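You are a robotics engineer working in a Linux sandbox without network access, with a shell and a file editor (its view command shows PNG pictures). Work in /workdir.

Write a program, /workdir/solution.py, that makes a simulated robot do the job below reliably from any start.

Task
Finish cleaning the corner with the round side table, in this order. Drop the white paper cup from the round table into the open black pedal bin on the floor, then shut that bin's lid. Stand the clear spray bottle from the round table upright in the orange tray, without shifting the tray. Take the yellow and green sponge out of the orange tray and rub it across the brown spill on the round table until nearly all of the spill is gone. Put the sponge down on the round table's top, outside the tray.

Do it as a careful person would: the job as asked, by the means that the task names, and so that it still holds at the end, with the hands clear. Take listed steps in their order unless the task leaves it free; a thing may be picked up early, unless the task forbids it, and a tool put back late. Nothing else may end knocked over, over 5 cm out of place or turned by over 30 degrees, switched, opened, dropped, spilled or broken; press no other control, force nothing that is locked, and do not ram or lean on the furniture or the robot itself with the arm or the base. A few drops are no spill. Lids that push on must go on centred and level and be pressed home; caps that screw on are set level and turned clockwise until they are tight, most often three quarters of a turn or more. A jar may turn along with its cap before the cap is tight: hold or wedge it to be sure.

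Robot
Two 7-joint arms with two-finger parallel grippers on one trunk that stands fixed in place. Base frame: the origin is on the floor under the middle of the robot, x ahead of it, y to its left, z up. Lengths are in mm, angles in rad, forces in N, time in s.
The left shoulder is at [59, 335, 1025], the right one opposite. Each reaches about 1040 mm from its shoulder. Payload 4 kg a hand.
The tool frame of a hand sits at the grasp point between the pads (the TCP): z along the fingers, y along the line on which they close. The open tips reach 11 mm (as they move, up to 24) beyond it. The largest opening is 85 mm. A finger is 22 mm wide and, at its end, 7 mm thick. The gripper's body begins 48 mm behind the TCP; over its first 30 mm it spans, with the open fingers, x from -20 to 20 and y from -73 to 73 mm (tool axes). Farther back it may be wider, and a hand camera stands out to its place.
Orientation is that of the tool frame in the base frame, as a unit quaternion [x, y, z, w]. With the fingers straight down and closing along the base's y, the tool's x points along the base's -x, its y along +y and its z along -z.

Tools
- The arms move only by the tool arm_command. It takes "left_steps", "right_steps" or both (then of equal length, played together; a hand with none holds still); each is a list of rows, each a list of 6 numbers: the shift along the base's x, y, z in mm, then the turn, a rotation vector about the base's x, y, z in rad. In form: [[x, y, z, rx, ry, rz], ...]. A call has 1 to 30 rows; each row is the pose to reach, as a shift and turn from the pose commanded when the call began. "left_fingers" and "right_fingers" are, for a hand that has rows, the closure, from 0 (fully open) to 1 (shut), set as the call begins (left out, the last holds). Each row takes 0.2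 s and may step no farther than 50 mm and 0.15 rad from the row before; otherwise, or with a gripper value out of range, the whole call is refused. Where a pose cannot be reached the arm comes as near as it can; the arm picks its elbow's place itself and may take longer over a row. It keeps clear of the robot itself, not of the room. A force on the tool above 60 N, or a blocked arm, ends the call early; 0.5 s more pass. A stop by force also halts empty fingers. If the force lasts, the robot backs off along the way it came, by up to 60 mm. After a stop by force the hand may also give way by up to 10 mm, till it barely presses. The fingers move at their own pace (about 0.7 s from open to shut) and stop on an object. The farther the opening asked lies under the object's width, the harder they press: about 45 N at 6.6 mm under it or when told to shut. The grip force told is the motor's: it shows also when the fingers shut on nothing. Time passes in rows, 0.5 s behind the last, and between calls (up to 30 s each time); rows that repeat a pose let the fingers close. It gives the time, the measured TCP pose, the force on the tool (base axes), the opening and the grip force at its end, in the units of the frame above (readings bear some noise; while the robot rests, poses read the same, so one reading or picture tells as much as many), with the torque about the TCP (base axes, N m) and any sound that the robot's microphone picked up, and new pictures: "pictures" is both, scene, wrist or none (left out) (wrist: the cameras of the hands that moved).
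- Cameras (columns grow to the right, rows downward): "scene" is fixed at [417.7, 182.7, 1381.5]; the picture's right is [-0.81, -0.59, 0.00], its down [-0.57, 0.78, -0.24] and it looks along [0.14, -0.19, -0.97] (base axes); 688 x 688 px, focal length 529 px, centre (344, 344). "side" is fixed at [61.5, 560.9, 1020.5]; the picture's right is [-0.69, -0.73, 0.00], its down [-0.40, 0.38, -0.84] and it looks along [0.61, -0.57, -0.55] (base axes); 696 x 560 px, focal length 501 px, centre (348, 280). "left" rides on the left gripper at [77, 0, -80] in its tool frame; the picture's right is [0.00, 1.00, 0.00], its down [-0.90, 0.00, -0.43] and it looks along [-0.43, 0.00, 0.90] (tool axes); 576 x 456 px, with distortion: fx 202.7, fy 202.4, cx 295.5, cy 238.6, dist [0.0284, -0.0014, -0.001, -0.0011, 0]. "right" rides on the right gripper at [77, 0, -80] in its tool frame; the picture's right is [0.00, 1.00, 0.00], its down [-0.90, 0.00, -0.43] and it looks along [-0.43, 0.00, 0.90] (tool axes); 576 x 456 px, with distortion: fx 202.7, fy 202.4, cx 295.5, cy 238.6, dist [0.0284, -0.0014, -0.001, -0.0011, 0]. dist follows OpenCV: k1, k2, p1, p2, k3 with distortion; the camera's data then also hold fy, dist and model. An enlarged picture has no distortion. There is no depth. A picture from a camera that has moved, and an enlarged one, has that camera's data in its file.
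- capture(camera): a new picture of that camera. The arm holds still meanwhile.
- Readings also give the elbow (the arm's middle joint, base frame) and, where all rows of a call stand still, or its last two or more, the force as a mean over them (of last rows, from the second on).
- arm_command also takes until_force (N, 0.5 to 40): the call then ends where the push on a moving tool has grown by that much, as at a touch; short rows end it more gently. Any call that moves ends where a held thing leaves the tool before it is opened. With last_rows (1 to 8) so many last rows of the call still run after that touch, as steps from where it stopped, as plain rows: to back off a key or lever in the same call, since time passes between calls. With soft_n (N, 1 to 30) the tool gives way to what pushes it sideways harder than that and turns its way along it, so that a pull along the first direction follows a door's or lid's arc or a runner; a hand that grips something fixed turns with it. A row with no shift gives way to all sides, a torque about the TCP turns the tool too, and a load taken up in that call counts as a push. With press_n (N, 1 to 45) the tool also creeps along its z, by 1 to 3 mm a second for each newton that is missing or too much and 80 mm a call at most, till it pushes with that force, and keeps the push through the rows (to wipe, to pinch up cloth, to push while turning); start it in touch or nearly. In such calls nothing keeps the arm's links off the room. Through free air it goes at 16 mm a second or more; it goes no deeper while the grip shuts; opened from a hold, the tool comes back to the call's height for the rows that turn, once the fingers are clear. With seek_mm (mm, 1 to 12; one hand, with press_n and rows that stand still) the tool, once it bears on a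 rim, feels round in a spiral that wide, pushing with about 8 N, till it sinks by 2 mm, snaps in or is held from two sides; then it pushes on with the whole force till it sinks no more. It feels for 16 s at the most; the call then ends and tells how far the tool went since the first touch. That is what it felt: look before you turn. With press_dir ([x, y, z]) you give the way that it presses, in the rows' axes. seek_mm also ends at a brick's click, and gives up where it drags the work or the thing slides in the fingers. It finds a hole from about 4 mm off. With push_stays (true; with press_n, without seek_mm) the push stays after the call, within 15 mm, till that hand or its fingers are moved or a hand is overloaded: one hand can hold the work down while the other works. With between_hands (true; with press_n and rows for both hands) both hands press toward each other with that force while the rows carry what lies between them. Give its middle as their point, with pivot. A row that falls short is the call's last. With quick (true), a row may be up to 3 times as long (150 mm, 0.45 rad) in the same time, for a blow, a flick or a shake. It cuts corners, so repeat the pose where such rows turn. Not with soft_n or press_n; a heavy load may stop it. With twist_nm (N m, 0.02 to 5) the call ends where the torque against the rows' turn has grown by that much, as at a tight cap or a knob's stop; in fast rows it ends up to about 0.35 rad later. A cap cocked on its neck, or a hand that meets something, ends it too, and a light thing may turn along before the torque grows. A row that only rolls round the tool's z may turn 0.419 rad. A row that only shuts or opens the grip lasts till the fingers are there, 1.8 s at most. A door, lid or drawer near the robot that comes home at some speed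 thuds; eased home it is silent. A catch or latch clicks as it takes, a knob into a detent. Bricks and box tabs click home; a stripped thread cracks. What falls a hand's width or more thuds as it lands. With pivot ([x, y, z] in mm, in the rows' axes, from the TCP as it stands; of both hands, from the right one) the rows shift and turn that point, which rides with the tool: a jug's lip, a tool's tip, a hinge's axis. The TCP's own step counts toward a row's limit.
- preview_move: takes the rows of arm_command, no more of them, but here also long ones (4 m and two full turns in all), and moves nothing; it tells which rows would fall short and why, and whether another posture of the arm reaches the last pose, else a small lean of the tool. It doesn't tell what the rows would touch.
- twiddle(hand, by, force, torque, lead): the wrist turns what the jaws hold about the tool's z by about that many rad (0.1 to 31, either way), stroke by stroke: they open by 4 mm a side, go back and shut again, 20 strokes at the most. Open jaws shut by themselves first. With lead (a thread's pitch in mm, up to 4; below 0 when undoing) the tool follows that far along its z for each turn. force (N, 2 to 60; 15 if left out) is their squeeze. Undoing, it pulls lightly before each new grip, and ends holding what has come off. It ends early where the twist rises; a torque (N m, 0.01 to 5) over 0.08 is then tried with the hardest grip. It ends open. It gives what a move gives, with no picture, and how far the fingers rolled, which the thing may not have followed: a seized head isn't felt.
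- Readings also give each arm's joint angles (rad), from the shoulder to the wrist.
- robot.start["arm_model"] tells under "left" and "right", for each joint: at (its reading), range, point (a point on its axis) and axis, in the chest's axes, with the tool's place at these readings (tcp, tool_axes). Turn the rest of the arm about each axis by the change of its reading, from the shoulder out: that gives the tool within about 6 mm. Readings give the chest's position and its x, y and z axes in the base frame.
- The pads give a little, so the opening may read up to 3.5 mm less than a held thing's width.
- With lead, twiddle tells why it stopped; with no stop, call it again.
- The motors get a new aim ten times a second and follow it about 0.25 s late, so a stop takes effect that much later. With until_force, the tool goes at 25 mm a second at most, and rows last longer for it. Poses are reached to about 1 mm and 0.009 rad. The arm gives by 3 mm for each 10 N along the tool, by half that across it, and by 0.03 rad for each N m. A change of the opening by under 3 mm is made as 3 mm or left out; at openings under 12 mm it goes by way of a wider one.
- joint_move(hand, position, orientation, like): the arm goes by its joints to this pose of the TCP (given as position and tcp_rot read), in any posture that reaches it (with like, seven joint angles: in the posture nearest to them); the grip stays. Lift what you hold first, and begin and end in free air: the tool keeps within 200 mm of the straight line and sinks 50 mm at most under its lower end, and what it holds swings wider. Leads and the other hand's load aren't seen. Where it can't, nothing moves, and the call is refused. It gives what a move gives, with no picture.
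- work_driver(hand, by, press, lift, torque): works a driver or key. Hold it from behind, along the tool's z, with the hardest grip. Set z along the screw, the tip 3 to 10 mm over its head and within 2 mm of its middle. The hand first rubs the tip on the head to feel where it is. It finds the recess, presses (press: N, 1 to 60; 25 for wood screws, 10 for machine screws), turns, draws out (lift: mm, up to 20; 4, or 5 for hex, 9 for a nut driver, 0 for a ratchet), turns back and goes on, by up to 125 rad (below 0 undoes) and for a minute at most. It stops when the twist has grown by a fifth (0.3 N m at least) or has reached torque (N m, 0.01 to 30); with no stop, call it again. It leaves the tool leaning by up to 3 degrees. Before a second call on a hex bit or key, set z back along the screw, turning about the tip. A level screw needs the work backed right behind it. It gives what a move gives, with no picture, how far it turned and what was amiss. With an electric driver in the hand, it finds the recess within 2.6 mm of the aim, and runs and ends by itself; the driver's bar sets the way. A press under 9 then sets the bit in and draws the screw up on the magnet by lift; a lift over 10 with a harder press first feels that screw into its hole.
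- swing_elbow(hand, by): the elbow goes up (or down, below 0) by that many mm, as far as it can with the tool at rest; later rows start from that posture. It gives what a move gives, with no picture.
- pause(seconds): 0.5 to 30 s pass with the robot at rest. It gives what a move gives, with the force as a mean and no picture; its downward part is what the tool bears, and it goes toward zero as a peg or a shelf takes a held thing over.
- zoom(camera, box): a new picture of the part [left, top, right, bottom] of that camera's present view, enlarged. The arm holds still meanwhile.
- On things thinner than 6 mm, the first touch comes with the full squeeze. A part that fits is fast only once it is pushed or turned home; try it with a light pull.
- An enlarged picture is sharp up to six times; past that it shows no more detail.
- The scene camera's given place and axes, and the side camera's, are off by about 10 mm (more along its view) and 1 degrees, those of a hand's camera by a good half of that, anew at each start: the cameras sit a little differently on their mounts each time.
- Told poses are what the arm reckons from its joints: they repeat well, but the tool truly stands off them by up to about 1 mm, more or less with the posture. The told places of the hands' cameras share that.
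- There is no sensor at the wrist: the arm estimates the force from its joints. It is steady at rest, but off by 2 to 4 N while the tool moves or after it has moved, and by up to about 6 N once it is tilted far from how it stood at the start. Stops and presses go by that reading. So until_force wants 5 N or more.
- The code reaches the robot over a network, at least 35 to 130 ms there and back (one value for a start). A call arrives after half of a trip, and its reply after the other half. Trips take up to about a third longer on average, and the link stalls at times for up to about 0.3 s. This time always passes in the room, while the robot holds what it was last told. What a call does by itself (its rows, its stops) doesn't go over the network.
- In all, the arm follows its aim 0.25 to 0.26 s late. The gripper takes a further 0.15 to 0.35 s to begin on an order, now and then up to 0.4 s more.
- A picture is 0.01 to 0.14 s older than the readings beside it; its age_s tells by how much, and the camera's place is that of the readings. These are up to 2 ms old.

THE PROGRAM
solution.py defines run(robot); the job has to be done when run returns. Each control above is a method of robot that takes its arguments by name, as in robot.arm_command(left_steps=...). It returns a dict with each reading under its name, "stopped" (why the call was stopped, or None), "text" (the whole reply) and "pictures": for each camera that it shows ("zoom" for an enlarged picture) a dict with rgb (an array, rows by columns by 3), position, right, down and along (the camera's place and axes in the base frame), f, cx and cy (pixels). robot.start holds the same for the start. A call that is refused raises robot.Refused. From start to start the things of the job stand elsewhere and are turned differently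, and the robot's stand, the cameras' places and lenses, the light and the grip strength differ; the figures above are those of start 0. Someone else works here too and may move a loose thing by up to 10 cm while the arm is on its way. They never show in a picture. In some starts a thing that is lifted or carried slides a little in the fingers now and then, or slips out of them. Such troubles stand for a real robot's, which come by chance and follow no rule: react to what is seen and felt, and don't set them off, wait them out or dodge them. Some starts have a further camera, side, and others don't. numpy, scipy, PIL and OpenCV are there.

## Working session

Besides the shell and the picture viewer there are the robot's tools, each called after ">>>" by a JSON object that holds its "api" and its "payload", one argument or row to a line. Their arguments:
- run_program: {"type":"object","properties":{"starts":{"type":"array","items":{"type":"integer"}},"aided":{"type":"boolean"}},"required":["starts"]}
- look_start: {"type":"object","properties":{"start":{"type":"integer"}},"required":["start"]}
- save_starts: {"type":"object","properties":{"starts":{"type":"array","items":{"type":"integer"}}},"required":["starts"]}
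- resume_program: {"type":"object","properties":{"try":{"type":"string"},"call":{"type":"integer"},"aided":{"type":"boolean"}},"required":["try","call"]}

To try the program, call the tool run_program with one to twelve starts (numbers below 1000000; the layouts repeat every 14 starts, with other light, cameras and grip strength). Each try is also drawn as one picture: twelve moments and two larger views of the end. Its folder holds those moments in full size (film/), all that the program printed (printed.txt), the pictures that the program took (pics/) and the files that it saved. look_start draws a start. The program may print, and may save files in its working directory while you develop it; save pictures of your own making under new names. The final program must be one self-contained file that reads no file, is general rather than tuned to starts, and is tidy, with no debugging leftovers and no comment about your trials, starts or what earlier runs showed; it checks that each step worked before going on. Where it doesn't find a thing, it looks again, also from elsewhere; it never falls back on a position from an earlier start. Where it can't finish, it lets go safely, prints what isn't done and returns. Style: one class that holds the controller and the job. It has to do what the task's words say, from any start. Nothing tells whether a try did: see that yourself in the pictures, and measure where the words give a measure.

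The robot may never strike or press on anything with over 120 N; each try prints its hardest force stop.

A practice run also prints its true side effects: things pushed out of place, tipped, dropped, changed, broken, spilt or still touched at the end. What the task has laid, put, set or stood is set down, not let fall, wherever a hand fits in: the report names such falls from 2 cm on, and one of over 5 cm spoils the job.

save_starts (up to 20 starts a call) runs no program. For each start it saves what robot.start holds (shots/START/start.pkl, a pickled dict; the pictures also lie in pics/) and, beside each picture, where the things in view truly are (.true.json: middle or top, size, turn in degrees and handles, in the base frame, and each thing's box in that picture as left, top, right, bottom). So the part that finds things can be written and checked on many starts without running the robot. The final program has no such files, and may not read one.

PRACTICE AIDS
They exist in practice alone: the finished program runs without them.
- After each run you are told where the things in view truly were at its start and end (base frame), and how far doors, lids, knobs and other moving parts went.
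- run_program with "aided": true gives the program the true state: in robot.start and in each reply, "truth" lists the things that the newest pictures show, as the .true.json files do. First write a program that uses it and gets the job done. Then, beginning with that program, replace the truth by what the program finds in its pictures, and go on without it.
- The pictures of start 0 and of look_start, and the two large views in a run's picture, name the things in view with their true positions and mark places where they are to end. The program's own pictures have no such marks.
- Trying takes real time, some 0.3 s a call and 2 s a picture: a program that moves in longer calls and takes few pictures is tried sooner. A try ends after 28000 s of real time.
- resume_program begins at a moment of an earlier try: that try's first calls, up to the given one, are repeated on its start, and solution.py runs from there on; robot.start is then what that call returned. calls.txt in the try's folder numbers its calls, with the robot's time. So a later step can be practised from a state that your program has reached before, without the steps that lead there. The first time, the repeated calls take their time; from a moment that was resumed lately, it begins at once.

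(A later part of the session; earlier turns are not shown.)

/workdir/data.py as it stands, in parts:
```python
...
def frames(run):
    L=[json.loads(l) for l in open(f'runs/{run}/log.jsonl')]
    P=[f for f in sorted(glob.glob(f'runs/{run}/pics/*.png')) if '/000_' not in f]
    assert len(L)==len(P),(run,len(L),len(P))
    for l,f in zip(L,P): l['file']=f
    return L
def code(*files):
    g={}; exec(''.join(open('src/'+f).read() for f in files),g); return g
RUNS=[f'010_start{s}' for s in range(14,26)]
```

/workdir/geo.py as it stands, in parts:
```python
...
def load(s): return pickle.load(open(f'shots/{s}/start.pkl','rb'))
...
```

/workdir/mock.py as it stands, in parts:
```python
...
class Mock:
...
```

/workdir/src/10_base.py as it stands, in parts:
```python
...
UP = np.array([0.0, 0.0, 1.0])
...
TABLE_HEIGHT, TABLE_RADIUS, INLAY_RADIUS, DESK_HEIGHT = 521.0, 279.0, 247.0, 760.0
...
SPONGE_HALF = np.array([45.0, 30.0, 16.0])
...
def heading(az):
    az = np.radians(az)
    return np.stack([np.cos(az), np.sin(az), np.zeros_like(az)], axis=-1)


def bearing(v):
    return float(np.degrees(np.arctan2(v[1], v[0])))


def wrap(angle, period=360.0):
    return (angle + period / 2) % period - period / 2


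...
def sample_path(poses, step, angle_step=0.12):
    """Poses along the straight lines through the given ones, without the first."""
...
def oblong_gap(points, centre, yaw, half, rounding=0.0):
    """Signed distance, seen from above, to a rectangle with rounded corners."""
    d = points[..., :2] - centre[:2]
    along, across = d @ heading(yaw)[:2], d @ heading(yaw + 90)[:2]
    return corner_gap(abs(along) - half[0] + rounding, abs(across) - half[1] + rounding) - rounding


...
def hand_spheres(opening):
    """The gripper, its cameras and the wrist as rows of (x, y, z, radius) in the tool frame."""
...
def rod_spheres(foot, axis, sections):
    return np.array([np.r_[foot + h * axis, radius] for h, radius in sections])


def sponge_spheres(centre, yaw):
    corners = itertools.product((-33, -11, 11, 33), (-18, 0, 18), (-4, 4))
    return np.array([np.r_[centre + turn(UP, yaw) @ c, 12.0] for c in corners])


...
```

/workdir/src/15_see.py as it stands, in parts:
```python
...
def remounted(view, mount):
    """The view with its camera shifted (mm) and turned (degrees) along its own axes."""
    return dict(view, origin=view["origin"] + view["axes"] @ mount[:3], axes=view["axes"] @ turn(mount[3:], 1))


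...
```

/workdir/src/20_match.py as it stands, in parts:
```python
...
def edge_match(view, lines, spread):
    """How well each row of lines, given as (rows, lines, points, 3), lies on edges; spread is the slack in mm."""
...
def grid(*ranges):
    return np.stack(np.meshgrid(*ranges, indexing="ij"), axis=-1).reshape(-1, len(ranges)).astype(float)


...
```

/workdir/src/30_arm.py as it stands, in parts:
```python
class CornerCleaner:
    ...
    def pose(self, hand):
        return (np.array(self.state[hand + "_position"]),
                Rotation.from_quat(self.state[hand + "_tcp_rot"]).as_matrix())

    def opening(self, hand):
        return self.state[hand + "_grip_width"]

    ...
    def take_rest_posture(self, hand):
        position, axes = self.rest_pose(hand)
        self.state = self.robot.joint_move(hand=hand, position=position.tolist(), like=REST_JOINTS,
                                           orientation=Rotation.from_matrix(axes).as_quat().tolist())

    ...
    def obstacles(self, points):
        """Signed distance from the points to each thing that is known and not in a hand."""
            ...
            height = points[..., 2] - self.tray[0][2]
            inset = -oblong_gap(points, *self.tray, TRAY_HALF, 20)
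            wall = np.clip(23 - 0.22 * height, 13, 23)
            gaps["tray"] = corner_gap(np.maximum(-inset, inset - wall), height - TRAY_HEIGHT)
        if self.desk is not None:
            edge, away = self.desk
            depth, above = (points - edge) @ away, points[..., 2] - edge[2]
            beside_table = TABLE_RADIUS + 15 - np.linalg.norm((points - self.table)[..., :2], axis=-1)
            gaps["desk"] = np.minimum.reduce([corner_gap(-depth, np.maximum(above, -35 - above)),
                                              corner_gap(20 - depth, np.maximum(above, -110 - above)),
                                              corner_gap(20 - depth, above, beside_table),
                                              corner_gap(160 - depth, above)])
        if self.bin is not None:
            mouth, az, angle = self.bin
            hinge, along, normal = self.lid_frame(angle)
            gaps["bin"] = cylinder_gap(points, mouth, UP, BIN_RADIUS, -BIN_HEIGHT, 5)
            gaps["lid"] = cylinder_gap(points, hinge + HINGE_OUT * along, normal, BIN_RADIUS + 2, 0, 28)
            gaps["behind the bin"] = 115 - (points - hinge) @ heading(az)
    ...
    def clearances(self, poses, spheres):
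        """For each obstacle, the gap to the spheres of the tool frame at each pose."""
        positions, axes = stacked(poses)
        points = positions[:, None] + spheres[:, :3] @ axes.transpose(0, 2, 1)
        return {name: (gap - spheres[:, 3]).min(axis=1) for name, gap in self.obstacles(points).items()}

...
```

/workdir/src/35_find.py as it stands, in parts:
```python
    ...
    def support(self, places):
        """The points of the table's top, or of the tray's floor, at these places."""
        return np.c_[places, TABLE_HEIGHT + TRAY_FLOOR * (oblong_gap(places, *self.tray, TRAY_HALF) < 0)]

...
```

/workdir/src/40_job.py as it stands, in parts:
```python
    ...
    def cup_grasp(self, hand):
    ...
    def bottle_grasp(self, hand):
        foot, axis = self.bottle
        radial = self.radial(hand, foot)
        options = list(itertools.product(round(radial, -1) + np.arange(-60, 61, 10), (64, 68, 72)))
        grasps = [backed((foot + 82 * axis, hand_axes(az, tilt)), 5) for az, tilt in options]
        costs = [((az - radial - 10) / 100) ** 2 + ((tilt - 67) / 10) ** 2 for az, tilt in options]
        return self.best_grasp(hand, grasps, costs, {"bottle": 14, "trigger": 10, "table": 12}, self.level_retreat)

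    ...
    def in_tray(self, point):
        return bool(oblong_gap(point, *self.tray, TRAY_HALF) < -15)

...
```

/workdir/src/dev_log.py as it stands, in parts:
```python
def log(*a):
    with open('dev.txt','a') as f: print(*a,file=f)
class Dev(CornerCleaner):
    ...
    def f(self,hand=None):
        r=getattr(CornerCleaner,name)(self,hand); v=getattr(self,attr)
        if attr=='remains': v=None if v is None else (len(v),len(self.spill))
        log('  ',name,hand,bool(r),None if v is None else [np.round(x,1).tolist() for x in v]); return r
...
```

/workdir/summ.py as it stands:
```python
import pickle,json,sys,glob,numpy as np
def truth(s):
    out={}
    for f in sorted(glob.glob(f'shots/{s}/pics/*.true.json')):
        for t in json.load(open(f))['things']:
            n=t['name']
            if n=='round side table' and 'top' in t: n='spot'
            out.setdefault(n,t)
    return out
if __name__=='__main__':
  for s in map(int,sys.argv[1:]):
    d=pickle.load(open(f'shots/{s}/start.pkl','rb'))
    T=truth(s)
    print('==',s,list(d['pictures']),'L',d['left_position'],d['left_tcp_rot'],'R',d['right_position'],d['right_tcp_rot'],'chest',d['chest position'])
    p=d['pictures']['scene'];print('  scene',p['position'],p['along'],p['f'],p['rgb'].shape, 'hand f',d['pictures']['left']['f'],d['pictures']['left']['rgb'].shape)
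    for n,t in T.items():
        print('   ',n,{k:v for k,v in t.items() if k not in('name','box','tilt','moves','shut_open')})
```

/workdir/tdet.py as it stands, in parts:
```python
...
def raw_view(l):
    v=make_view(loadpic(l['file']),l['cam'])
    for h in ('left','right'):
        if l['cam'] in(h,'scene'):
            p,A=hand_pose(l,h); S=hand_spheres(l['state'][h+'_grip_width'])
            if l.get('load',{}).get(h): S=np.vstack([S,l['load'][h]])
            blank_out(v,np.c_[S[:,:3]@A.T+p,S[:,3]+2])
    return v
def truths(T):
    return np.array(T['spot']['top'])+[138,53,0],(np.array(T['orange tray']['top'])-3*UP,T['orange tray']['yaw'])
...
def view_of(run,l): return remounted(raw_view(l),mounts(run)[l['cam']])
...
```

View /workdir/runs/015_start100/film.png

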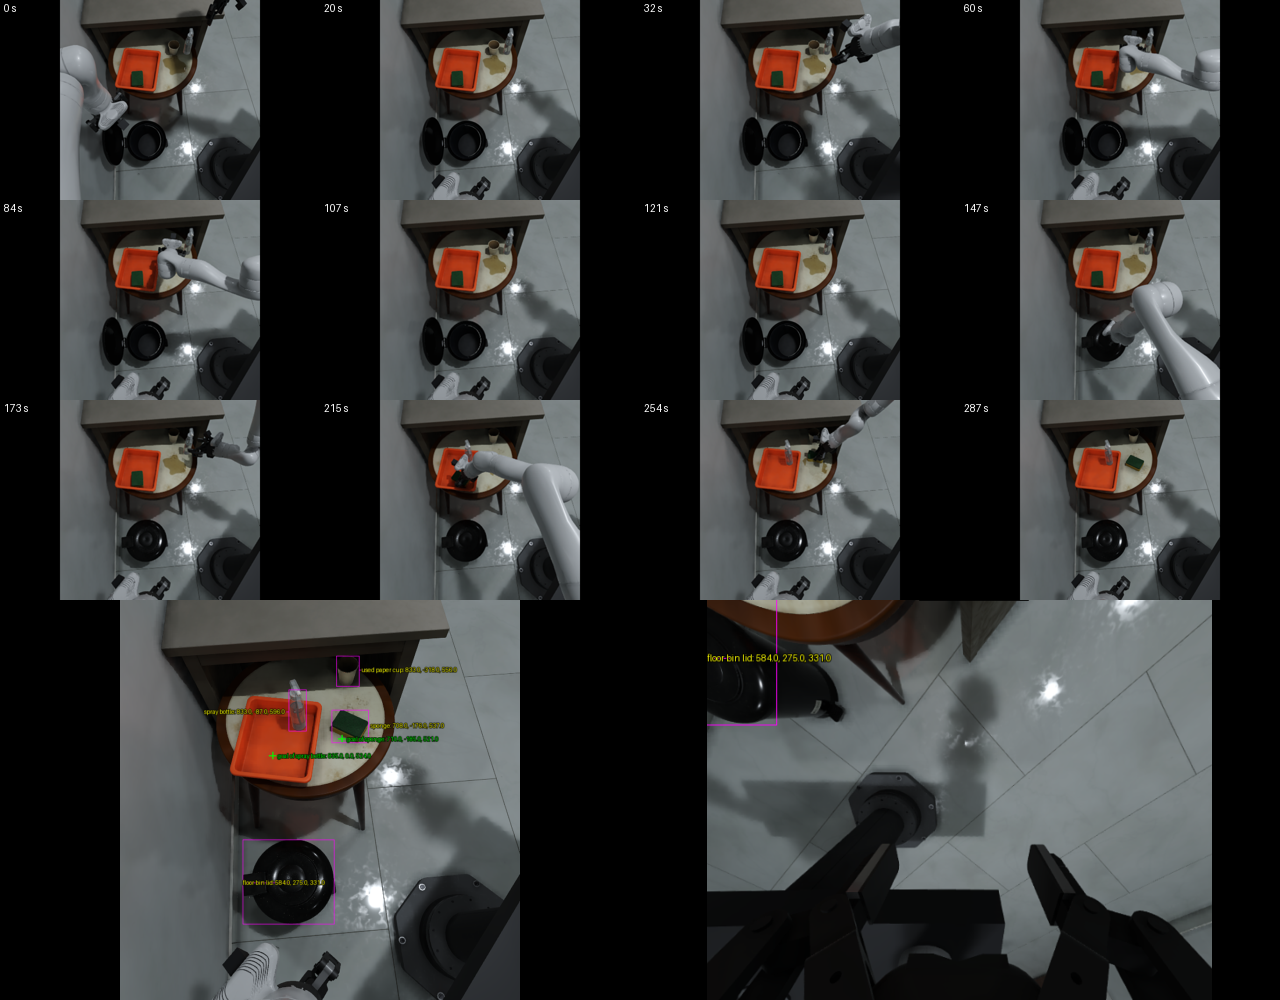

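```bash
cd /workdir; ls runs/015_start100/pics | tr '\n' ' '; cat mont.py; cat data.py; cat treplay.py; sed -n 1,60p tdet.py
```

```text
000_left.json 000_left.png 000_right.json 000_right.png 000_scene.json 000_scene.png 000_side.json 000_side.png 007_scene.json 007_scene.png 010_left.json 010_left.png 014_zoom.json 014_zoom.png 015_scene.json 015_scene.png 018_left.json 018_left.png 022_left.json 022_left.png 028_right.json 028_right.png 031_right.json 031_right.png 036_zoom.json 036_zoom.png 040_right.json 040_right.png 042_right.json 042_right.png 045_right.json 045_right.png 047_right.json 047_right.png 061_zoom.json 061_zoom.png 065_left.json 065_left.png 083_right.json 083_right.png 086_right.json 086_right.png 090_zoom.json 090_zoom.png 091_zoom.json 091_zoom.png 094_right.json 094_right.png 097_right.json 097_right.png 101_zoom.json 101_zoom.png 102_zoom.json 102_zoom.png 104_zoom.json 104_zoom.png 105_scene.json 105_scene.png 109_left.json 109_left.png 126_scene.json 126_scene.png 127_zoom.json 127_zoom.png 130_right.json 130_right.png 132_right.json 132_right.png 135_right.json 135_right.png 137_right.json 137_right.png 143_right.json 143_right.png 147_right.json 147_right.png 150_zoom.json 150_zoom.png 151_zoom.json 151_zoom.png 155_left.json 155_left.png 157_left.json 157_left.png 159_left.json 159_left.png 162_left.json 162_left.png 173_left.json 173_left.png 179_right.json 179_right.png 181_right.json 181_right.png 183_right.json 183_right.png 185_right.json 185_right.png 210_right.json 210_right.png 216_right.json 216_right.png 220_zoom.json 220_zoom.png import sys
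from PIL import Image, ImageDraw
def mont(out,files,cols=3,size=560,gamma=1.0):
    ims=[Image.open(f).convert('RGB') for f in files]
    for i,im in enumerate(ims):
        s=size/im.width; ims[i]=im.resize((size,int(im.height*s)),Image.LANCZOS)
        if gamma!=1: ims[i]=ims[i].point(lambda x:int(255*(x/255)**gamma))
    h=max(i.height for i in ims); rows=(len(ims)+cols-1)//cols
    W=Image.new('RGB',(size*min(cols,len(ims)),h*rows))
    for i,im in enumerate(ims):
        ImageDraw.Draw(im).text((3,3),'/'.join(files[i].split('/')[-3:])[-40:],fill=(255,255,0))
        W.paste(im,(size*(i%cols),h*(i//cols)))
    W.save(out)
if __name__=='__main__':
    mont(sys.argv[1],sys.argv[5:],int(sys.argv[2]),int(sys.argv[3]),float(sys.argv[4]))
import json,glob,numpy as np
from geo import loadpic
def frames(run):
    L=[json.loads(l) for l in open(f'runs/{run}/log.jsonl')]
    P=[f for f in sorted(glob.glob(f'runs/{run}/pics/*.png')) if '/000_' not in f]
    assert len(L)==len(P),(run,len(L),len(P))
    for l,f in zip(L,P): l['file']=f
    return L
def code(*files):
    g={}; exec(''.join(open('src/'+f).read() for f in files),g); return g
RUNS=[f'010_start{s}' for s in range(14,26)]
"""replay recorded frames through the real find methods"""
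from data import *
import sys,time,pickle
G=code('10_base.py','15_see.py','20_match.py','22_things.py','30_arm.py','35_find.py','40_job.py'); globals().update(G)
from geo import load
class R:
    def __init__(s,n): s.start=load(n)
class P(CornerCleaner):
    def picture(self,hand,around):
        l=self.queue.pop(0); self.state=l['state']; self.load={h:None if v is None else np.array(v) for h,v in l['load'].items()}; assert l['cam']==(hand or 'scene'); return loadpic(l['file'])
    def travel(self,*a): return True
    def rest(self,h): pass
def setup(run):
    F=frames(run); c=P(R(int(run.split('start')[1]))); c.queue=[F[0],F[1],F[0]]+F[2:6]; ok=c.survey(); return c,F,ok
if __name__=='__main__':
  for run in RUNS:
    t0=time.time(); c,F,ok=setup(run); T=F[0]['T']; table=np.array(T['spot']['top'])+[138,53,0]; mouth=np.r_[T['inner pail']['centre'][:2],312.]
    def edge(b):
        h,a,n=lid_frame(*b); return h+269*a
    true_edge=edge((mouth,48.,98.)); n=heading(48)
    print(run[-2:],ok,round(time.time()-t0,1),'table',(c.table-table)[:2].round(1),'desk',round((c.desk[0]-table)@heading(-45),1),'edge',round((edge(c.bin)-true_edge)@n,1),end=' | ')
    for k,l in enumerate(F[6:],6):
        hand=None if l['cam']=='scene' else l['cam']; c.queue=[l]*3; c.sponge=c.sponge
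        if l['who'][0]=='find_bin':
            r=c.find_bin(hand); print(f"bin{l['cam'][0]}:{int(r)} {np.linalg.norm(c.bin[0]-mouth):.0f} {c.bin[2]:.0f} {(edge(c.bin)-true_edge)@n:.0f}",end=' ')
            if c.bin[2]>30 and l['who'][1]!='bring_over_bin': print('cup',int(c.cup_in_bin(hand)),end=' ')
            if hand is None and l['who'][1]=='shut_the_lid': c.cup=None; print('oncup',int(c.find_cup()),end=' ')
        if l['who'][0]=='find_spill' and (hand or c.spill is None): r=c.find_spill(hand); print('spill',int(r),len(c.remains),end=' ')
        if l['who'][1]=='find_tray': print('tray',int(c.find_tray(hand)),end=' ')
        if l['who'][1] in('find_cup','find_bottle','find_sponge'):
            if not getattr(c,l['who'][1])(hand): print('MISS',k,l['who'][1],end=' ')
        if l['who'][:2]==['see','find_sponge'] and hand is None and c.cup is None and c.find_cup(): print('FALSECUP',k,end=' '); c.cup=None
    c.queue=[F[0]]; c.bin=(c.bin[0],48,98); print('empty',int(c.cup_in_bin()))
"""offline harness: calibrated views of recorded frames"""
from data import *
import cv2,pickle,os,time
G=code('10_base.py','15_see.py','20_match.py','22_things.py'); globals().update(G)
cams=['scene','left','right']
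SIG={'scene':np.r_[10,10,15,1,1,1.],'left':np.r_[6,6,8,.6,.6,.6],'right':np.r_[6,6,8,.6,.6,.6]}
def hand_pose(l,h): return np.array(l['state'][h+'_position']),Rotation.from_quat(l['state'][h+'_tcp_rot']).as_matrix()
def raw_view(l):
    v=make_view(loadpic(l['file']),l['cam'])
    for h in ('left','right'):
        if l['cam'] in(h,'scene'):
            p,A=hand_pose(l,h); S=hand_spheres(l['state'][h+'_grip_width'])
            if l.get('load',{}).get(h): S=np.vstack([S,l['load'][h]])
            blank_out(v,np.c_[S[:,:3]@A.T+p,S[:,3]+2])
    return v
def truths(T):
    return np.array(T['spot']['top'])+[138,53,0],(np.array(T['orange tray']['top'])-3*UP,T['orange tray']['yaw'])
def mounts(run):
    f=f'/tmp/mounts_{run}.pkl'
    if os.path.exists(f): return pickle.load(open(f,'rb'))
    F=frames(run); table,tray=truths(F[0]['T']); V=[raw_view(l) for l in F[1:6]]; O=[(tray_outline(v),inlay_outline(v,table)) for v in V]
    def res(x):
        out=[]
        for v,(a,b) in zip(V,O):
            w=remounted(v,x[6*cams.index(v['camera']):][:6]); t=table+np.r_[x[18:20],0]
            out+=[block_misfit(w,a[::3],tray[0]+np.r_[x[20:22],0],tray[1]+x[22],TRAY_HALF,TRAY_SLICES),np.linalg.norm(on_level(w,b[::2],t[2])-t,axis=1)-INLAY_RADIUS]
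        e=np.concatenate(out); e=np.sign(e)*np.sqrt(2*np.log1p((e/1.5)**2/2))*1.5*0.5
        return np.r_[e,np.concatenate([x[6*k:6*k+6]/SIG[c] for k,c in enumerate(cams)]),x[18:]/300]
    x=least_squares(res,np.zeros(23)).x; m={c:x[6*k:6*k+6] for k,c in enumerate(cams)}; pickle.dump(m,open(f,'wb')); return m
def view_of(run,l): return remounted(raw_view(l),mounts(run)[l['cam']])
def draw(v,lines,col=(0,255,255),im=None,gain=1.4):
    if im is None: im=np.clip(v['rgb']*gain*(0.6+0.4*v['free'][...,None]),0,255).astype(np.uint8)
    for L in lines:
        for l in project(v,L).reshape(-1,L.shape[-2],2): cv2.polylines(im,[np.round(np.clip(l,-2000,2000)*8).astype(np.int32)],False,col,1,cv2.LINE_AA,3)
    return im
def sheet(ims,cols,w,out='v/a.png'):
    ims=[cv2.resize(i,(w,int(w*i.shape[0]/i.shape[1])),interpolation=cv2.INTER_AREA) for i in ims]; h=max(len(i) for i in ims)
    ims=[np.pad(i,((0,h-len(i)),(0,0),(0,0))) for i in ims]; ims+=[ims[0]*0]*(-len(ims)%cols)
    cv2.imwrite(out,np.vstack([np.hstack(ims[k:k+cols]) for k in range(0,len(ims),cols)])[...,::-1])
def crop(v,im,point,r):
    c=project(v,point); h=int(min(v['f']*r/max((point-v['origin'])@v['axes'][:,2],50),260)); P=np.pad(im,((600,600),(600,600),(0,0))); x,y=np.clip(np.round(c).astype(int),-200,900)+600
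    return P[y-h:y+h,x-h:x+h]
```

```bash
cd /workdir; P=runs/015_start100/pics; python3 mont.py v/a.png 2 760 0.55 $P/097_right.png $P/137_right.png $P/000_side.png $P/210_right.png
```

```text
(no output)
```

View /workdir/v/a.png

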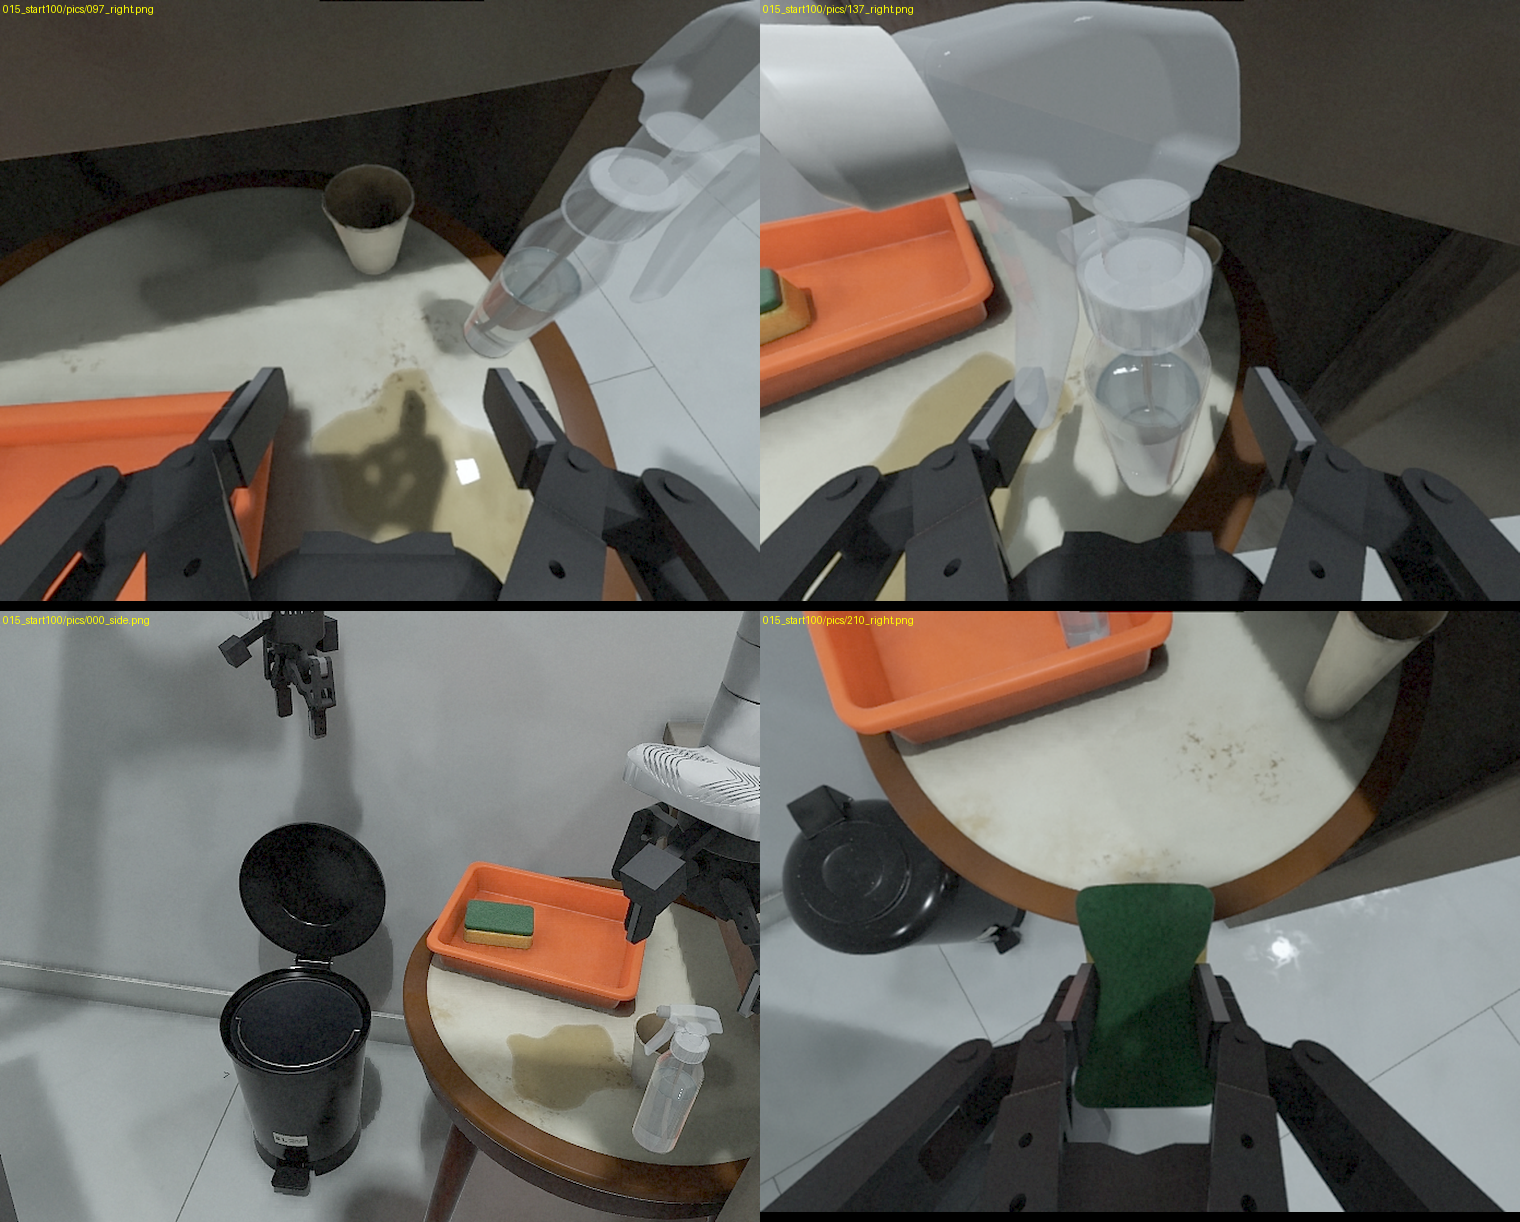

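```bash
cd /workdir; cat > t13.py <<'E'
from tdet import *
import sys
run=sys.argv[1]; F=frames(run)
table=np.r_[ [float(x) for x in sys.argv[2:4]],521.]
V=[(l,remounted(raw_view(l),np.array(l['mounts'][l['cam']]))) for l in F[12:] if l['cam']!='scene' and l['state'][l['cam']+'_position'][0]>560 and l['state'][l['cam']+'_position'][1]<0]
print(len(V))
us=np.arange(30,140,2.); zs=np.arange(600,770,2.); g=grid(us,zs)
u=heading(-45.); v=heading(45.)
pts=(np.r_[table[:2],0]+g[:,:1]*u+g[:,1:]*UP)[:,None]+np.linspace(-250,250,41)[:,None]*v
S=np.mean([edge_match(w,pts[:,None],1.0) for l,w in V],axis=0).reshape(len(us),len(zs))
from scipy.ndimage import maximum_filter
m=(S==maximum_filter(S,7))&(S>0.1)
for i,j in zip(*np.nonzero(m)): print(us[i],zs[j],round(S[i,j],2))
E
grep find_table runs/015_start100/dev.txt; python3 - <<'E'
import json
from summ import truth
for s in (2,): print(truth(s).keys())
E
python3 t13.py 015_start100 848 -132
```

```text
   find_table None False None
   find_table left True [847.8, -132.9, 521.0]
dict_keys(['used paper cup', 'inner pail', 'floor bin lid', 'spray bottle', 'orange tray', 'sponge', 'spot', 'plastic tray'])
10
32.0 646.0 0.1
36.0 634.0 0.11
40.0 600.0 0.34
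44.0 656.0 0.15
56.0 648.0 0.13
64.0 642.0 0.13
68.0 674.0 0.46
82.0 666.0 0.48
86.0 626.0 0.15
90.0 662.0 0.47
98.0 618.0 0.15
112.0 608.0 0.16
120.0 602.0 0.16
132.0 604.0 0.16
132.0 708.0 0.12
```

```bash
cd /workdir; cat > t13.py <<'E'
from tdet import *
import sys
us=np.arange(30,140,2.); zs=np.arange(600,770,2.); g=grid(us,zs)
u=heading(-45.); v=heading(45.)
A={}
for run in RUNS[:8]:
    F=frames(run); table,tray=truths(F[0]['T'])
    pts=(np.r_[table[:2],0]+g[:,:1]*u+g[:,1:]*UP)[:,None]+np.linspace(-250,250,41)[:,None]*v
    for k,l in enumerate(F):
        w=view_of(run,l); o=w['origin']-table
        if l['cam']!='scene' and (o@u<-420): continue
        key=(l['cam']=='scene', int(np.degrees(np.arctan2(w['origin'][2]-670,70-o@u))//15))
        A.setdefault(key,[]).append(edge_match(w,pts[:,None],1.0).reshape(len(us),len(zs)))
print({k:len(v) for k,v in A.items()})
S=np.mean([np.mean(a,axis=0) for a in A.values()],axis=0)
from scipy.ndimage import maximum_filter
m=(S==maximum_filter(S,7))&(S>0.1)
for i,j in zip(*np.nonzero(m)): print(us[i],zs[j],round(S[i,j],2))
cv2.imwrite('v/a.png',cv2.resize(np.clip(S.T[::-1]*500,0,255).astype(np.uint8),None,fx=6,fy=6))
E
python3 t13.py
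```

```text
{(True, 4): 33, (False, 2): 49, (False, 4): 8, (False, 1): 88, (False, 0): 49, (False, -1): 16, (True, 5): 11, (True, 3): 44}
30.0 602.0 0.11
46.0 734.0 0.39
46.0 760.0 0.45
56.0 664.0 0.19
62.0 638.0 0.22
62.0 692.0 0.29
66.0 678.0 0.35
70.0 600.0 0.26
92.0 686.0 0.1
94.0 658.0 0.19
102.0 638.0 0.16
104.0 674.0 0.1
120.0 600.0 0.14
122.0 646.0 0.13
124.0 612.0 0.13
```

View /workdir/v/a.png

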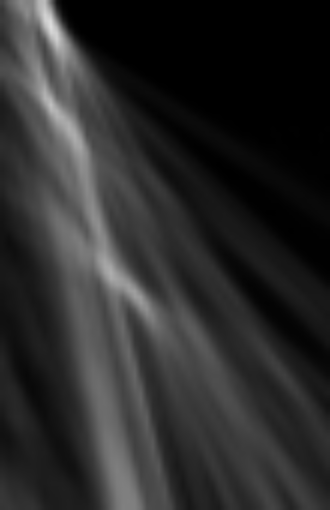

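```bash
cd /workdir; cat src/dev_truth.py; cat summ.py; nproc; python3 - <<'E'
from summ import truth
import numpy as np
for s in range(14):
    T=truth(s); t=np.array(T['spot']['top'])+[138,53,0]; u=np.array([1,-1,0])/2**.5; v=np.array([1,1,0])/2**.5
    c=np.array(T['used paper cup']['centre'])-t
    print(s,t.round(),(c@u).round(),(c@v).round())
E
```

```text
def log(*a):
    with open('dev.txt','a') as f: print(*a,file=f)
class Dev(CornerCleaner):
    T={}
    def command(self, hand, rows, **options):
        ok=super().command(hand, rows, **options); o=self.state
        extra=[l[:110] for l in o['text'].split('\n') if l and not l.startswith(('left_','right_','chest','clock','left joints','right joints'))]
        import inspect
        who=[f.function for f in inspect.stack(0)[1:7] if f.function not in('follow','work','run','succeeds','<genexpr>')][:3]
        log(hand[0],o['clock'],len(rows),'/'.join(who),np.round(o[hand+'_position']).astype(int),np.round(o[hand+'_joint angles'],2).tolist(),'F',o[hand+'_wrist_force'],'w',o[hand+'_grip_width'],o[hand+'_grasp_force'],extra or '')
        return ok
    def travel(self,hand,goal,step=35.):
        ok=super().travel(hand,goal,step)
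        if not ok: log('TRAVEL FAILED',hand,goal[0].round(),self.state['stopped'])
        return ok
    def succeeds(self,step):
        def st():
            r=step(); log('STEP',step.__name__,r); return r
        return super().succeeds(st)
    def peek(self,cam,centre=None,radius=None):
        import json,inspect
        if centre is None: o=self.robot.capture(camera=cam); key=cam
        else:
            p=self.robot.start['pictures'][cam]; d=centre-p['position']; z=d@p['along']; u=p['cx']+p['f']*(d@p['right'])/z; v=p['cy']+p['f']*(d@p['down'])/z; h=radius*p['f']/z; H,W=p['rgb'].shape[:2]
            o=self.robot.zoom(camera=cam,box=[max(0,int(u-h)),max(0,int(v-h)),min(W,int(u+h)),min(H,int(v+h))]); key='zoom'
        for t in o['truth']:
            n=t['name']
            if n=='round side table' and 'top' in t: n='spot'
            old=self.T.get(n)
            if old and 'centre' in t and n in('used paper cup','spray bottle','sponge','plastic tray','inner pail') and np.linalg.norm(np.array(t['centre'])-old['centre'])>(4 if n!='plastic tray' else 0.5): log('   MOVED',n,old['centre'],t['centre'],t.get('yaw'),t.get('tilt'),'HELD' if any(v is not None for v in self.load.values()) else '')
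            self.T[n]=t
        with open('log.jsonl','a') as f: f.write(json.dumps({'cam':cam,'key':key,'who':[f.function for f in inspect.stack(0)[1:4]],'T':self.T,'state':{k:v for k,v in self.state.items() if k.startswith(('left_','right_'))},'load':{h:None if v is None else v.tolist() for h,v in self.load.items()}})+'\n')
    def survey(self):
        for t in self.robot.start['truth']: self.T[t['name'] if not(t['name']=='round side table' and 'top' in t) else 'spot']=t
        self.peek('scene'); T=self.T
        self.table=np.array(T['spot']['top'])+[138,53,0]
        self.peek('scene',self.table+40*UP,330)
        for hand in self.arms:
            side=1 if hand=='left' else -1
            for off in (-25*side,25*side):
                az=self.radial(hand,self.table)+off
                self.travel(hand,(self.table-300*heading(az)+310*UP,hand_axes(az,32))); self.peek(hand)
            self.rest(hand)
        self.desk=(self.table+47*heading(-45)+239*UP,heading(-45))
        self.read(); return True
    def read(self):
        T=self.T; held=[v is not None for v in self.load.values()]
        self.bin=(np.r_[T['inner pail']['centre'][:2],312.],48.,T['floor bin lid']['now'])
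        t=T['orange tray']; self.tray=(np.array(t['top'])-3*UP,t['yaw'])
        if any(held): return
        t=T['sponge']; c=np.array(t['corners']); e=max((c[1]-c[0],c[2]-c[1]),key=lambda v:np.linalg.norm(v[:2]))
        self.sponge=(np.array(t['centre']),bearing(e))
        t=T['spray bottle']; self.bottle=(np.array(t['centre'])-72.5*UP,UP)
        if t['tilt']>10: log('BOTTLE DOWN',t,T['spray head']); self.bottle=None
        t=T['used paper cup']; self.cup=(np.array(t['centre'])-35*UP,UP)
        if t['centre'][2]<500: self.cup=None
        elif t['tilt']>10: log('CUP DOWN',t); self.cup=None
    def see(self,hand):
        if hand: self.peek(hand)
        else: self.peek('scene',self.table+40*UP,330)
        self.read()
    def seek(self,find): return find()
    def find_tray(self,hand=None): self.see(hand); return True
    def find_bin(self,hand=None): self.peek(hand or 'scene'); self.read(); return True
    def find_sponge(self,hand=None): self.see(hand); return True
    def find_bottle(self,hand=None): self.see(hand); return self.bottle is not None
    def find_cup(self,hand=None): self.see(hand); return self.cup is not None
    def cup_in_bin(self,hand): self.peek(hand); self.read(); return self.cup is None
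    def look_into_bin(self): return True
    def find_spill(self,hand=None):
        self.peek('scene',self.table+40*UP,330); o=np.array(self.T['spot']['top'])
        if hand: self.peek(hand); self.wiped=True; return np.zeros((0,3))
        self.spill=np.array([o+a*heading(-45)+b*heading(45) for a in range(-72,73,4) for b in range(-56,57,4) if (a/72)**2+(b/56)**2<1])
        return self.spill

def run(robot):
    c=Dev(robot); c.work(); c.peek('scene')
import pickle,json,sys,glob,numpy as np
def truth(s):
    out={}
    for f in sorted(glob.glob(f'shots/{s}/pics/*.true.json')):
        for t in json.load(open(f))['things']:
            n=t['name']
            if n=='round side table' and 'top' in t: n='spot'
            out.setdefault(n,t)
    return out
if __name__=='__main__':
  for s in map(int,sys.argv[1:]):
    d=pickle.load(open(f'shots/{s}/start.pkl','rb'))
    T=truth(s)
    print('==',s,list(d['pictures']),'L',d['left_position'],d['left_tcp_rot'],'R',d['right_position'],d['right_tcp_rot'],'chest',d['chest position'])
    p=d['pictures']['scene'];print('  scene',p['position'],p['along'],p['f'],p['rgb'].shape, 'hand f',d['pictures']['left']['f'],d['pictures']['left']['rgb'].shape)
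    for n,t in T.items():
        print('   ',n,{k:v for k,v in t.items() if k not in('name','box','tilt','moves','shut_open')})
2
0 [ 813. -167.  521.] -195.0 -134.0
1 [ 813. -167.  521.] -178.0 -143.0
2 [ 848. -132.  521.] 25.0 -132.0
3 [ 848. -132.  521.] -196.0 -120.0
4 [ 883. -167.  521.] -213.0 -112.0
5 [ 777. -203.  521.] -197.0 -129.0
6 [ 777. -132.  521.] -180.0 -128.0
7 [ 813. -238.  521.] -190.0 -127.0
8 [ 848. -132.  521.] -192.0 -132.0
9 [ 813. -167.  521.] -173.0 -170.0
10 [ 777. -132.  521.] -173.0 -148.0
11 [ 777. -203.  521.] -197.0 -129.0
12 [ 813. -238.  521.] -195.0 -126.0
13 [ 848. -132.  521.] -213.0 -112.0
```

```bash
cd /workdir; cat > sim.py <<'E'
"""offline: the real planner on a kinematic stand-in, with true places; things can be displaced"""
import sys,os,time,numpy as np
from data import code
from mock import Mock
G=code('10_base.py','15_see.py','20_match.py','22_things.py','30_arm.py','35_find.py','40_job.py'); globals().update(G)
U=heading(-45.); V=heading(45.)
NAMES={'cup':'used paper cup','bottle':'spray bottle','sponge':'sponge'}
class Sim(CornerCleaner):
    def __init__(s,start,moves={}):
        super().__init__(Mock(start,{NAMES[k]:v for k,v in moves.items()})); s.log=[]; s.wiped=0
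        for h in s.arms: s.take_rest_posture(h)
        s.survey()
    def survey(s):
        T=s.robot.T; s.table=np.array(T['spot']['top'])+[138,53,0]; s.desk=(s.table+46*U+239*UP,U)
        t=T['orange tray']; s.tray=(np.array(t['top'])-3*UP,t['yaw']); s.place_bin(None)
        s.cup,s.bottle,s.sponge=s.cup_in(None),s.bottle_in(None),s.sponge_in(None); return True
    def look(s,*a): return None
    def place_tray(s,v): return True
    def place_bin(s,v): T=s.robot.T; s.bin=(np.r_[T['inner pail']['centre'][:2],312.],48.,T['floor bin lid']['now']); return True
    def held(s,n): return any(v[0]==NAMES[n] for v in s.robot.held.values())
    def cup_in(s,v):
        c=np.array(s.robot.T['used paper cup']['centre']); return None if s.held('cup') or c[2]<500 else (np.r_[c[:2],521.],UP)
    def bottle_in(s,v):
        c=np.array(s.robot.T['spray bottle']['centre']); return None if s.held('bottle') else (s.support(c[None,:2])[0],UP)
    def sponge_in(s,v):
        t=s.robot.T['sponge']; c=np.array(t['corners']); e=max((c[1]-c[0],c[2]-c[1]),key=lambda v:np.linalg.norm(v[:2]))
        return None if s.held('sponge') else (s.support(np.array(t['centre'])[None,:2])[0]+16*UP,wrap(bearing(e),180))
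    def cup_in_bin(s,hand=None): return s.robot.T['used paper cup']['centre'][2]<500
    def find_spill(s,hand=None):
        o=np.array(s.robot.T['spot']['top'])
        if s.spill is None: s.spill=s.remains=np.array([o+a*U+b*V for a in range(-72,73,3) for b in range(-56,57,3) if (a/72)**2+(b/56)**2<1])
        return True
    def rub(s,hand,first,last):
        ok=super().rub(hand,first,last)
        if ok:
            c=s.load[hand][:,:3].mean(axis=0); az=bearing(first[1][:,2])
            s.remains=s.remains[np.min([oblong_gap(s.remains,p+a@c,az,SPONGE_HALF) for p,a in sample_path([first,last],5.)+[first]],axis=0)>-5]
        return ok
    def travel(s,hand,goal,step=35.):
        ok=super().travel(hand,goal,step)
        if not ok:
            import inspect; s.log.append('travel:'+hand[0]+':'+inspect.stack(0)[1].function)
        return ok
    def command(s,hand,rows,**o):
        start=s.pose(hand); ok=super().command(hand,rows,**o)
        if s.state['stopped']=='fall short': s.log.append('short')
        if 'until_force' in o and rows[-1][2]<-5 and abs(rows[-1][0])<1 or 'press_n' in o or hand+'_fingers' in o: return ok
        poses=sample_path([start]+[(start[0]+r[:3],Rotation.from_rotvec(r[3:]).as_matrix()@start[1]) for r in np.array(rows)],6.)
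        for n,g in s.clearances(poses,hand_spheres(s.opening(hand))).items():
            if g.min()<1 and n not in('lid','sponge','bin'): s.log.append(f'graze:{n}{g.min():.0f}')
        if s.load[hand] is not None:
            for n,g in s.clearances(poses,s.load[hand]).items():
                if g.min()<1 and n not in('table',): s.log.append(f'loadgraze:{n}{g.min():.0f}')
        return ok
    def room(s,p): return round((p-s.table)@U),round((p-s.table)@V)
def legal(c,name,d):
    """is the displaced thing on the table and clear of the others"""
    t=getattr(c,name); p=t[0]+d
    if name=='sponge': S=sponge_spheres(p+(0 if c.in_tray(p) else -3)*UP,t[1])
    else: S=rod_spheres(p,UP,[(30,24),(55,33)] if name=='cup' else [(25,22),(50,22),(100,22),(150,36)])
    setattr(c,name,None); g=c.obstacles(S[:,:3]); setattr(c,name,t)
    return all((g[k]-S[:,3]).min()>3 for k in g if k!='table') and np.linalg.norm((p-c.table)[:2])<TABLE_RADIUS-35
def ascii_map(c,name,f,R=100,step=20):
    t=getattr(c,name)
    for a in range(R,-R-1,-step):
        row=''
        for b in range(R,-R-1,-step):
            d=a*U+b*V
            if np.hypot(a,b)>R+1: row+='    '; continue
            if not legal(c,name,d): row+='   .'; continue
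            setattr(c,name,(t[0]+d,t[1])); v=f(); setattr(c,name,t); row+='   X' if np.isinf(v) else f'{min(v,9.9):4.1f}'
        print(f'{a+c.room(t[0])[0]:5d}',row)
E
cat > t14.py <<'E'
from sim import *
for st in (2,9):
    c=Sim(st); print(st,c.room(c.cup[0])); ascii_map(c,'cup',lambda: min(c.cup_grasp(h)[0] for h in c.arms))
for st in (2,5,4):
    c=Sim(st); c.cup=None; print(st,'bottle',c.room(c.bottle[0])); ascii_map(c,'bottle',lambda: c.bottle_grasp('right')[0])
E
sed -i 's/np.maximum(above, -35 - above)/np.maximum(above, -28 - above)/; s/np.maximum(above, -110 - above)/np.maximum(above, -84 - above)/' src/30_arm.py; time python3 t14.py
```

```text
2 (25, -132)
  125                        X                    
  105            X   X   X   X   X   X   X        
   85      0.9 0.9 0.8   X   X   X   X   X   X    
   65      0.4 0.5 0.6 1.1   X   X   X   .   .    
   45      0.7 0.5 0.4 0.8   X   X   .   .   .    
   25    .   .   . 0.6 0.5 1.0   X   .   .   .   .
    5        .   .   X 0.5 0.5   X   .   .   .    
  -15        .   . 1.3 0.4 0.1 0.3   .   .   .    
  -35        .   . 0.1 0.1 0.0 0.0 0.1 0.1   .    
  -55            . 0.1 0.0 0.0 0.0 0.0 0.0        
  -75                      0.0                    
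9 (-173, -170)
  -73                      0.0                    
  -93          0.0 0.0 0.0 0.0 0.0 0.0   .        
 -113      0.0 0.0 0.0 0.0 0.0 0.0 0.0   .   .    
 -133      0.0 0.0 0.0 0.0 0.0 0.0   .   .   .    
 -153      0.0 0.0 0.0 0.0 0.0 0.0   .   .   .    
 -173  0.0 0.0 0.0 0.0 0.0 0.0   .   .   .   .   .
 -193      0.0 0.0 0.0 0.0   .   .   .   .   .    
 -213      0.0 0.0   .   .   .   .   .   .   .    
 -233        .   .   .   .   .   .   .   .   .    
 -253            .   .   .   .   .   .   .        
 -273                        .                    
2 bottle (17, -216)
  117                        .                    
   97            .   .   .   .   .   .   .        
   77        .   .   .   .   .   .   .   .   .    
   57        .   .   .   .   .   .   .   .   .    
   37        .   .   .   .   .   .   .   .   .    
   17  0.0 0.0 0.0 0.0 0.1 0.1 0.1   .   .   .   .
   -3      0.0 0.0 0.0 0.0 0.0 0.0   .   .   .    
  -23      0.0 0.0 0.0 0.0 0.0 0.0   .   .   .    
  -43      0.0 0.0 0.0 0.0 0.0 0.0   .   .   .    
  -63          0.0 0.0 0.0 0.0   .   .   .        
  -83                      0.0                    
5 bottle (17, -216)
  117                        .                    
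   97            .   .   .   .   .   .   .        
   77        .   .   .   .   .   .   .   .   .    
   57        .   .   .   .   .   .   .   .   .    
   37        .   .   .   .   .   .   .   .   .    
   17  0.0 0.0 0.0 0.0 0.1 0.1 0.1   .   .   .   .
   -3      0.0 0.0 0.0 0.0 0.0 0.1   .   .   .    
  -23      0.0 0.0 0.0 0.1 0.1 0.1   .   .   .    
  -43      0.0 0.0 0.0 0.1 0.1 0.1   .   .   .    
  -63          0.0 0.0 0.1 0.1   .   .   .        
  -83                      0.1                    
4 bottle (17, -216)
  117                        .                    
   97            .   .   .   .   .   .   .        
   77        .   .   .   .   .   .   .   .   .    
   57        .   .   .   .   .   .   .   .   .    
   37        .   .   .   .   .   .   .   .   .    
   17  0.0 0.0 0.0 0.0 0.1 0.1 0.1   .   .   .   .
   -3      0.0 0.0 0.0 0.0 0.0 0.0   .   .   .    
  -23      0.0 0.0 0.0 0.0 0.0 0.0   .   .   .    
  -43      0.0 0.0 0.0 0.0 0.0 0.0   .   .   .    
  -63          0.0 0.0 0.0 0.0   .   .   .        
  -83                      0.0                    
real	0m5.439s
user	0m5.581s
sys	0m0.044s
```

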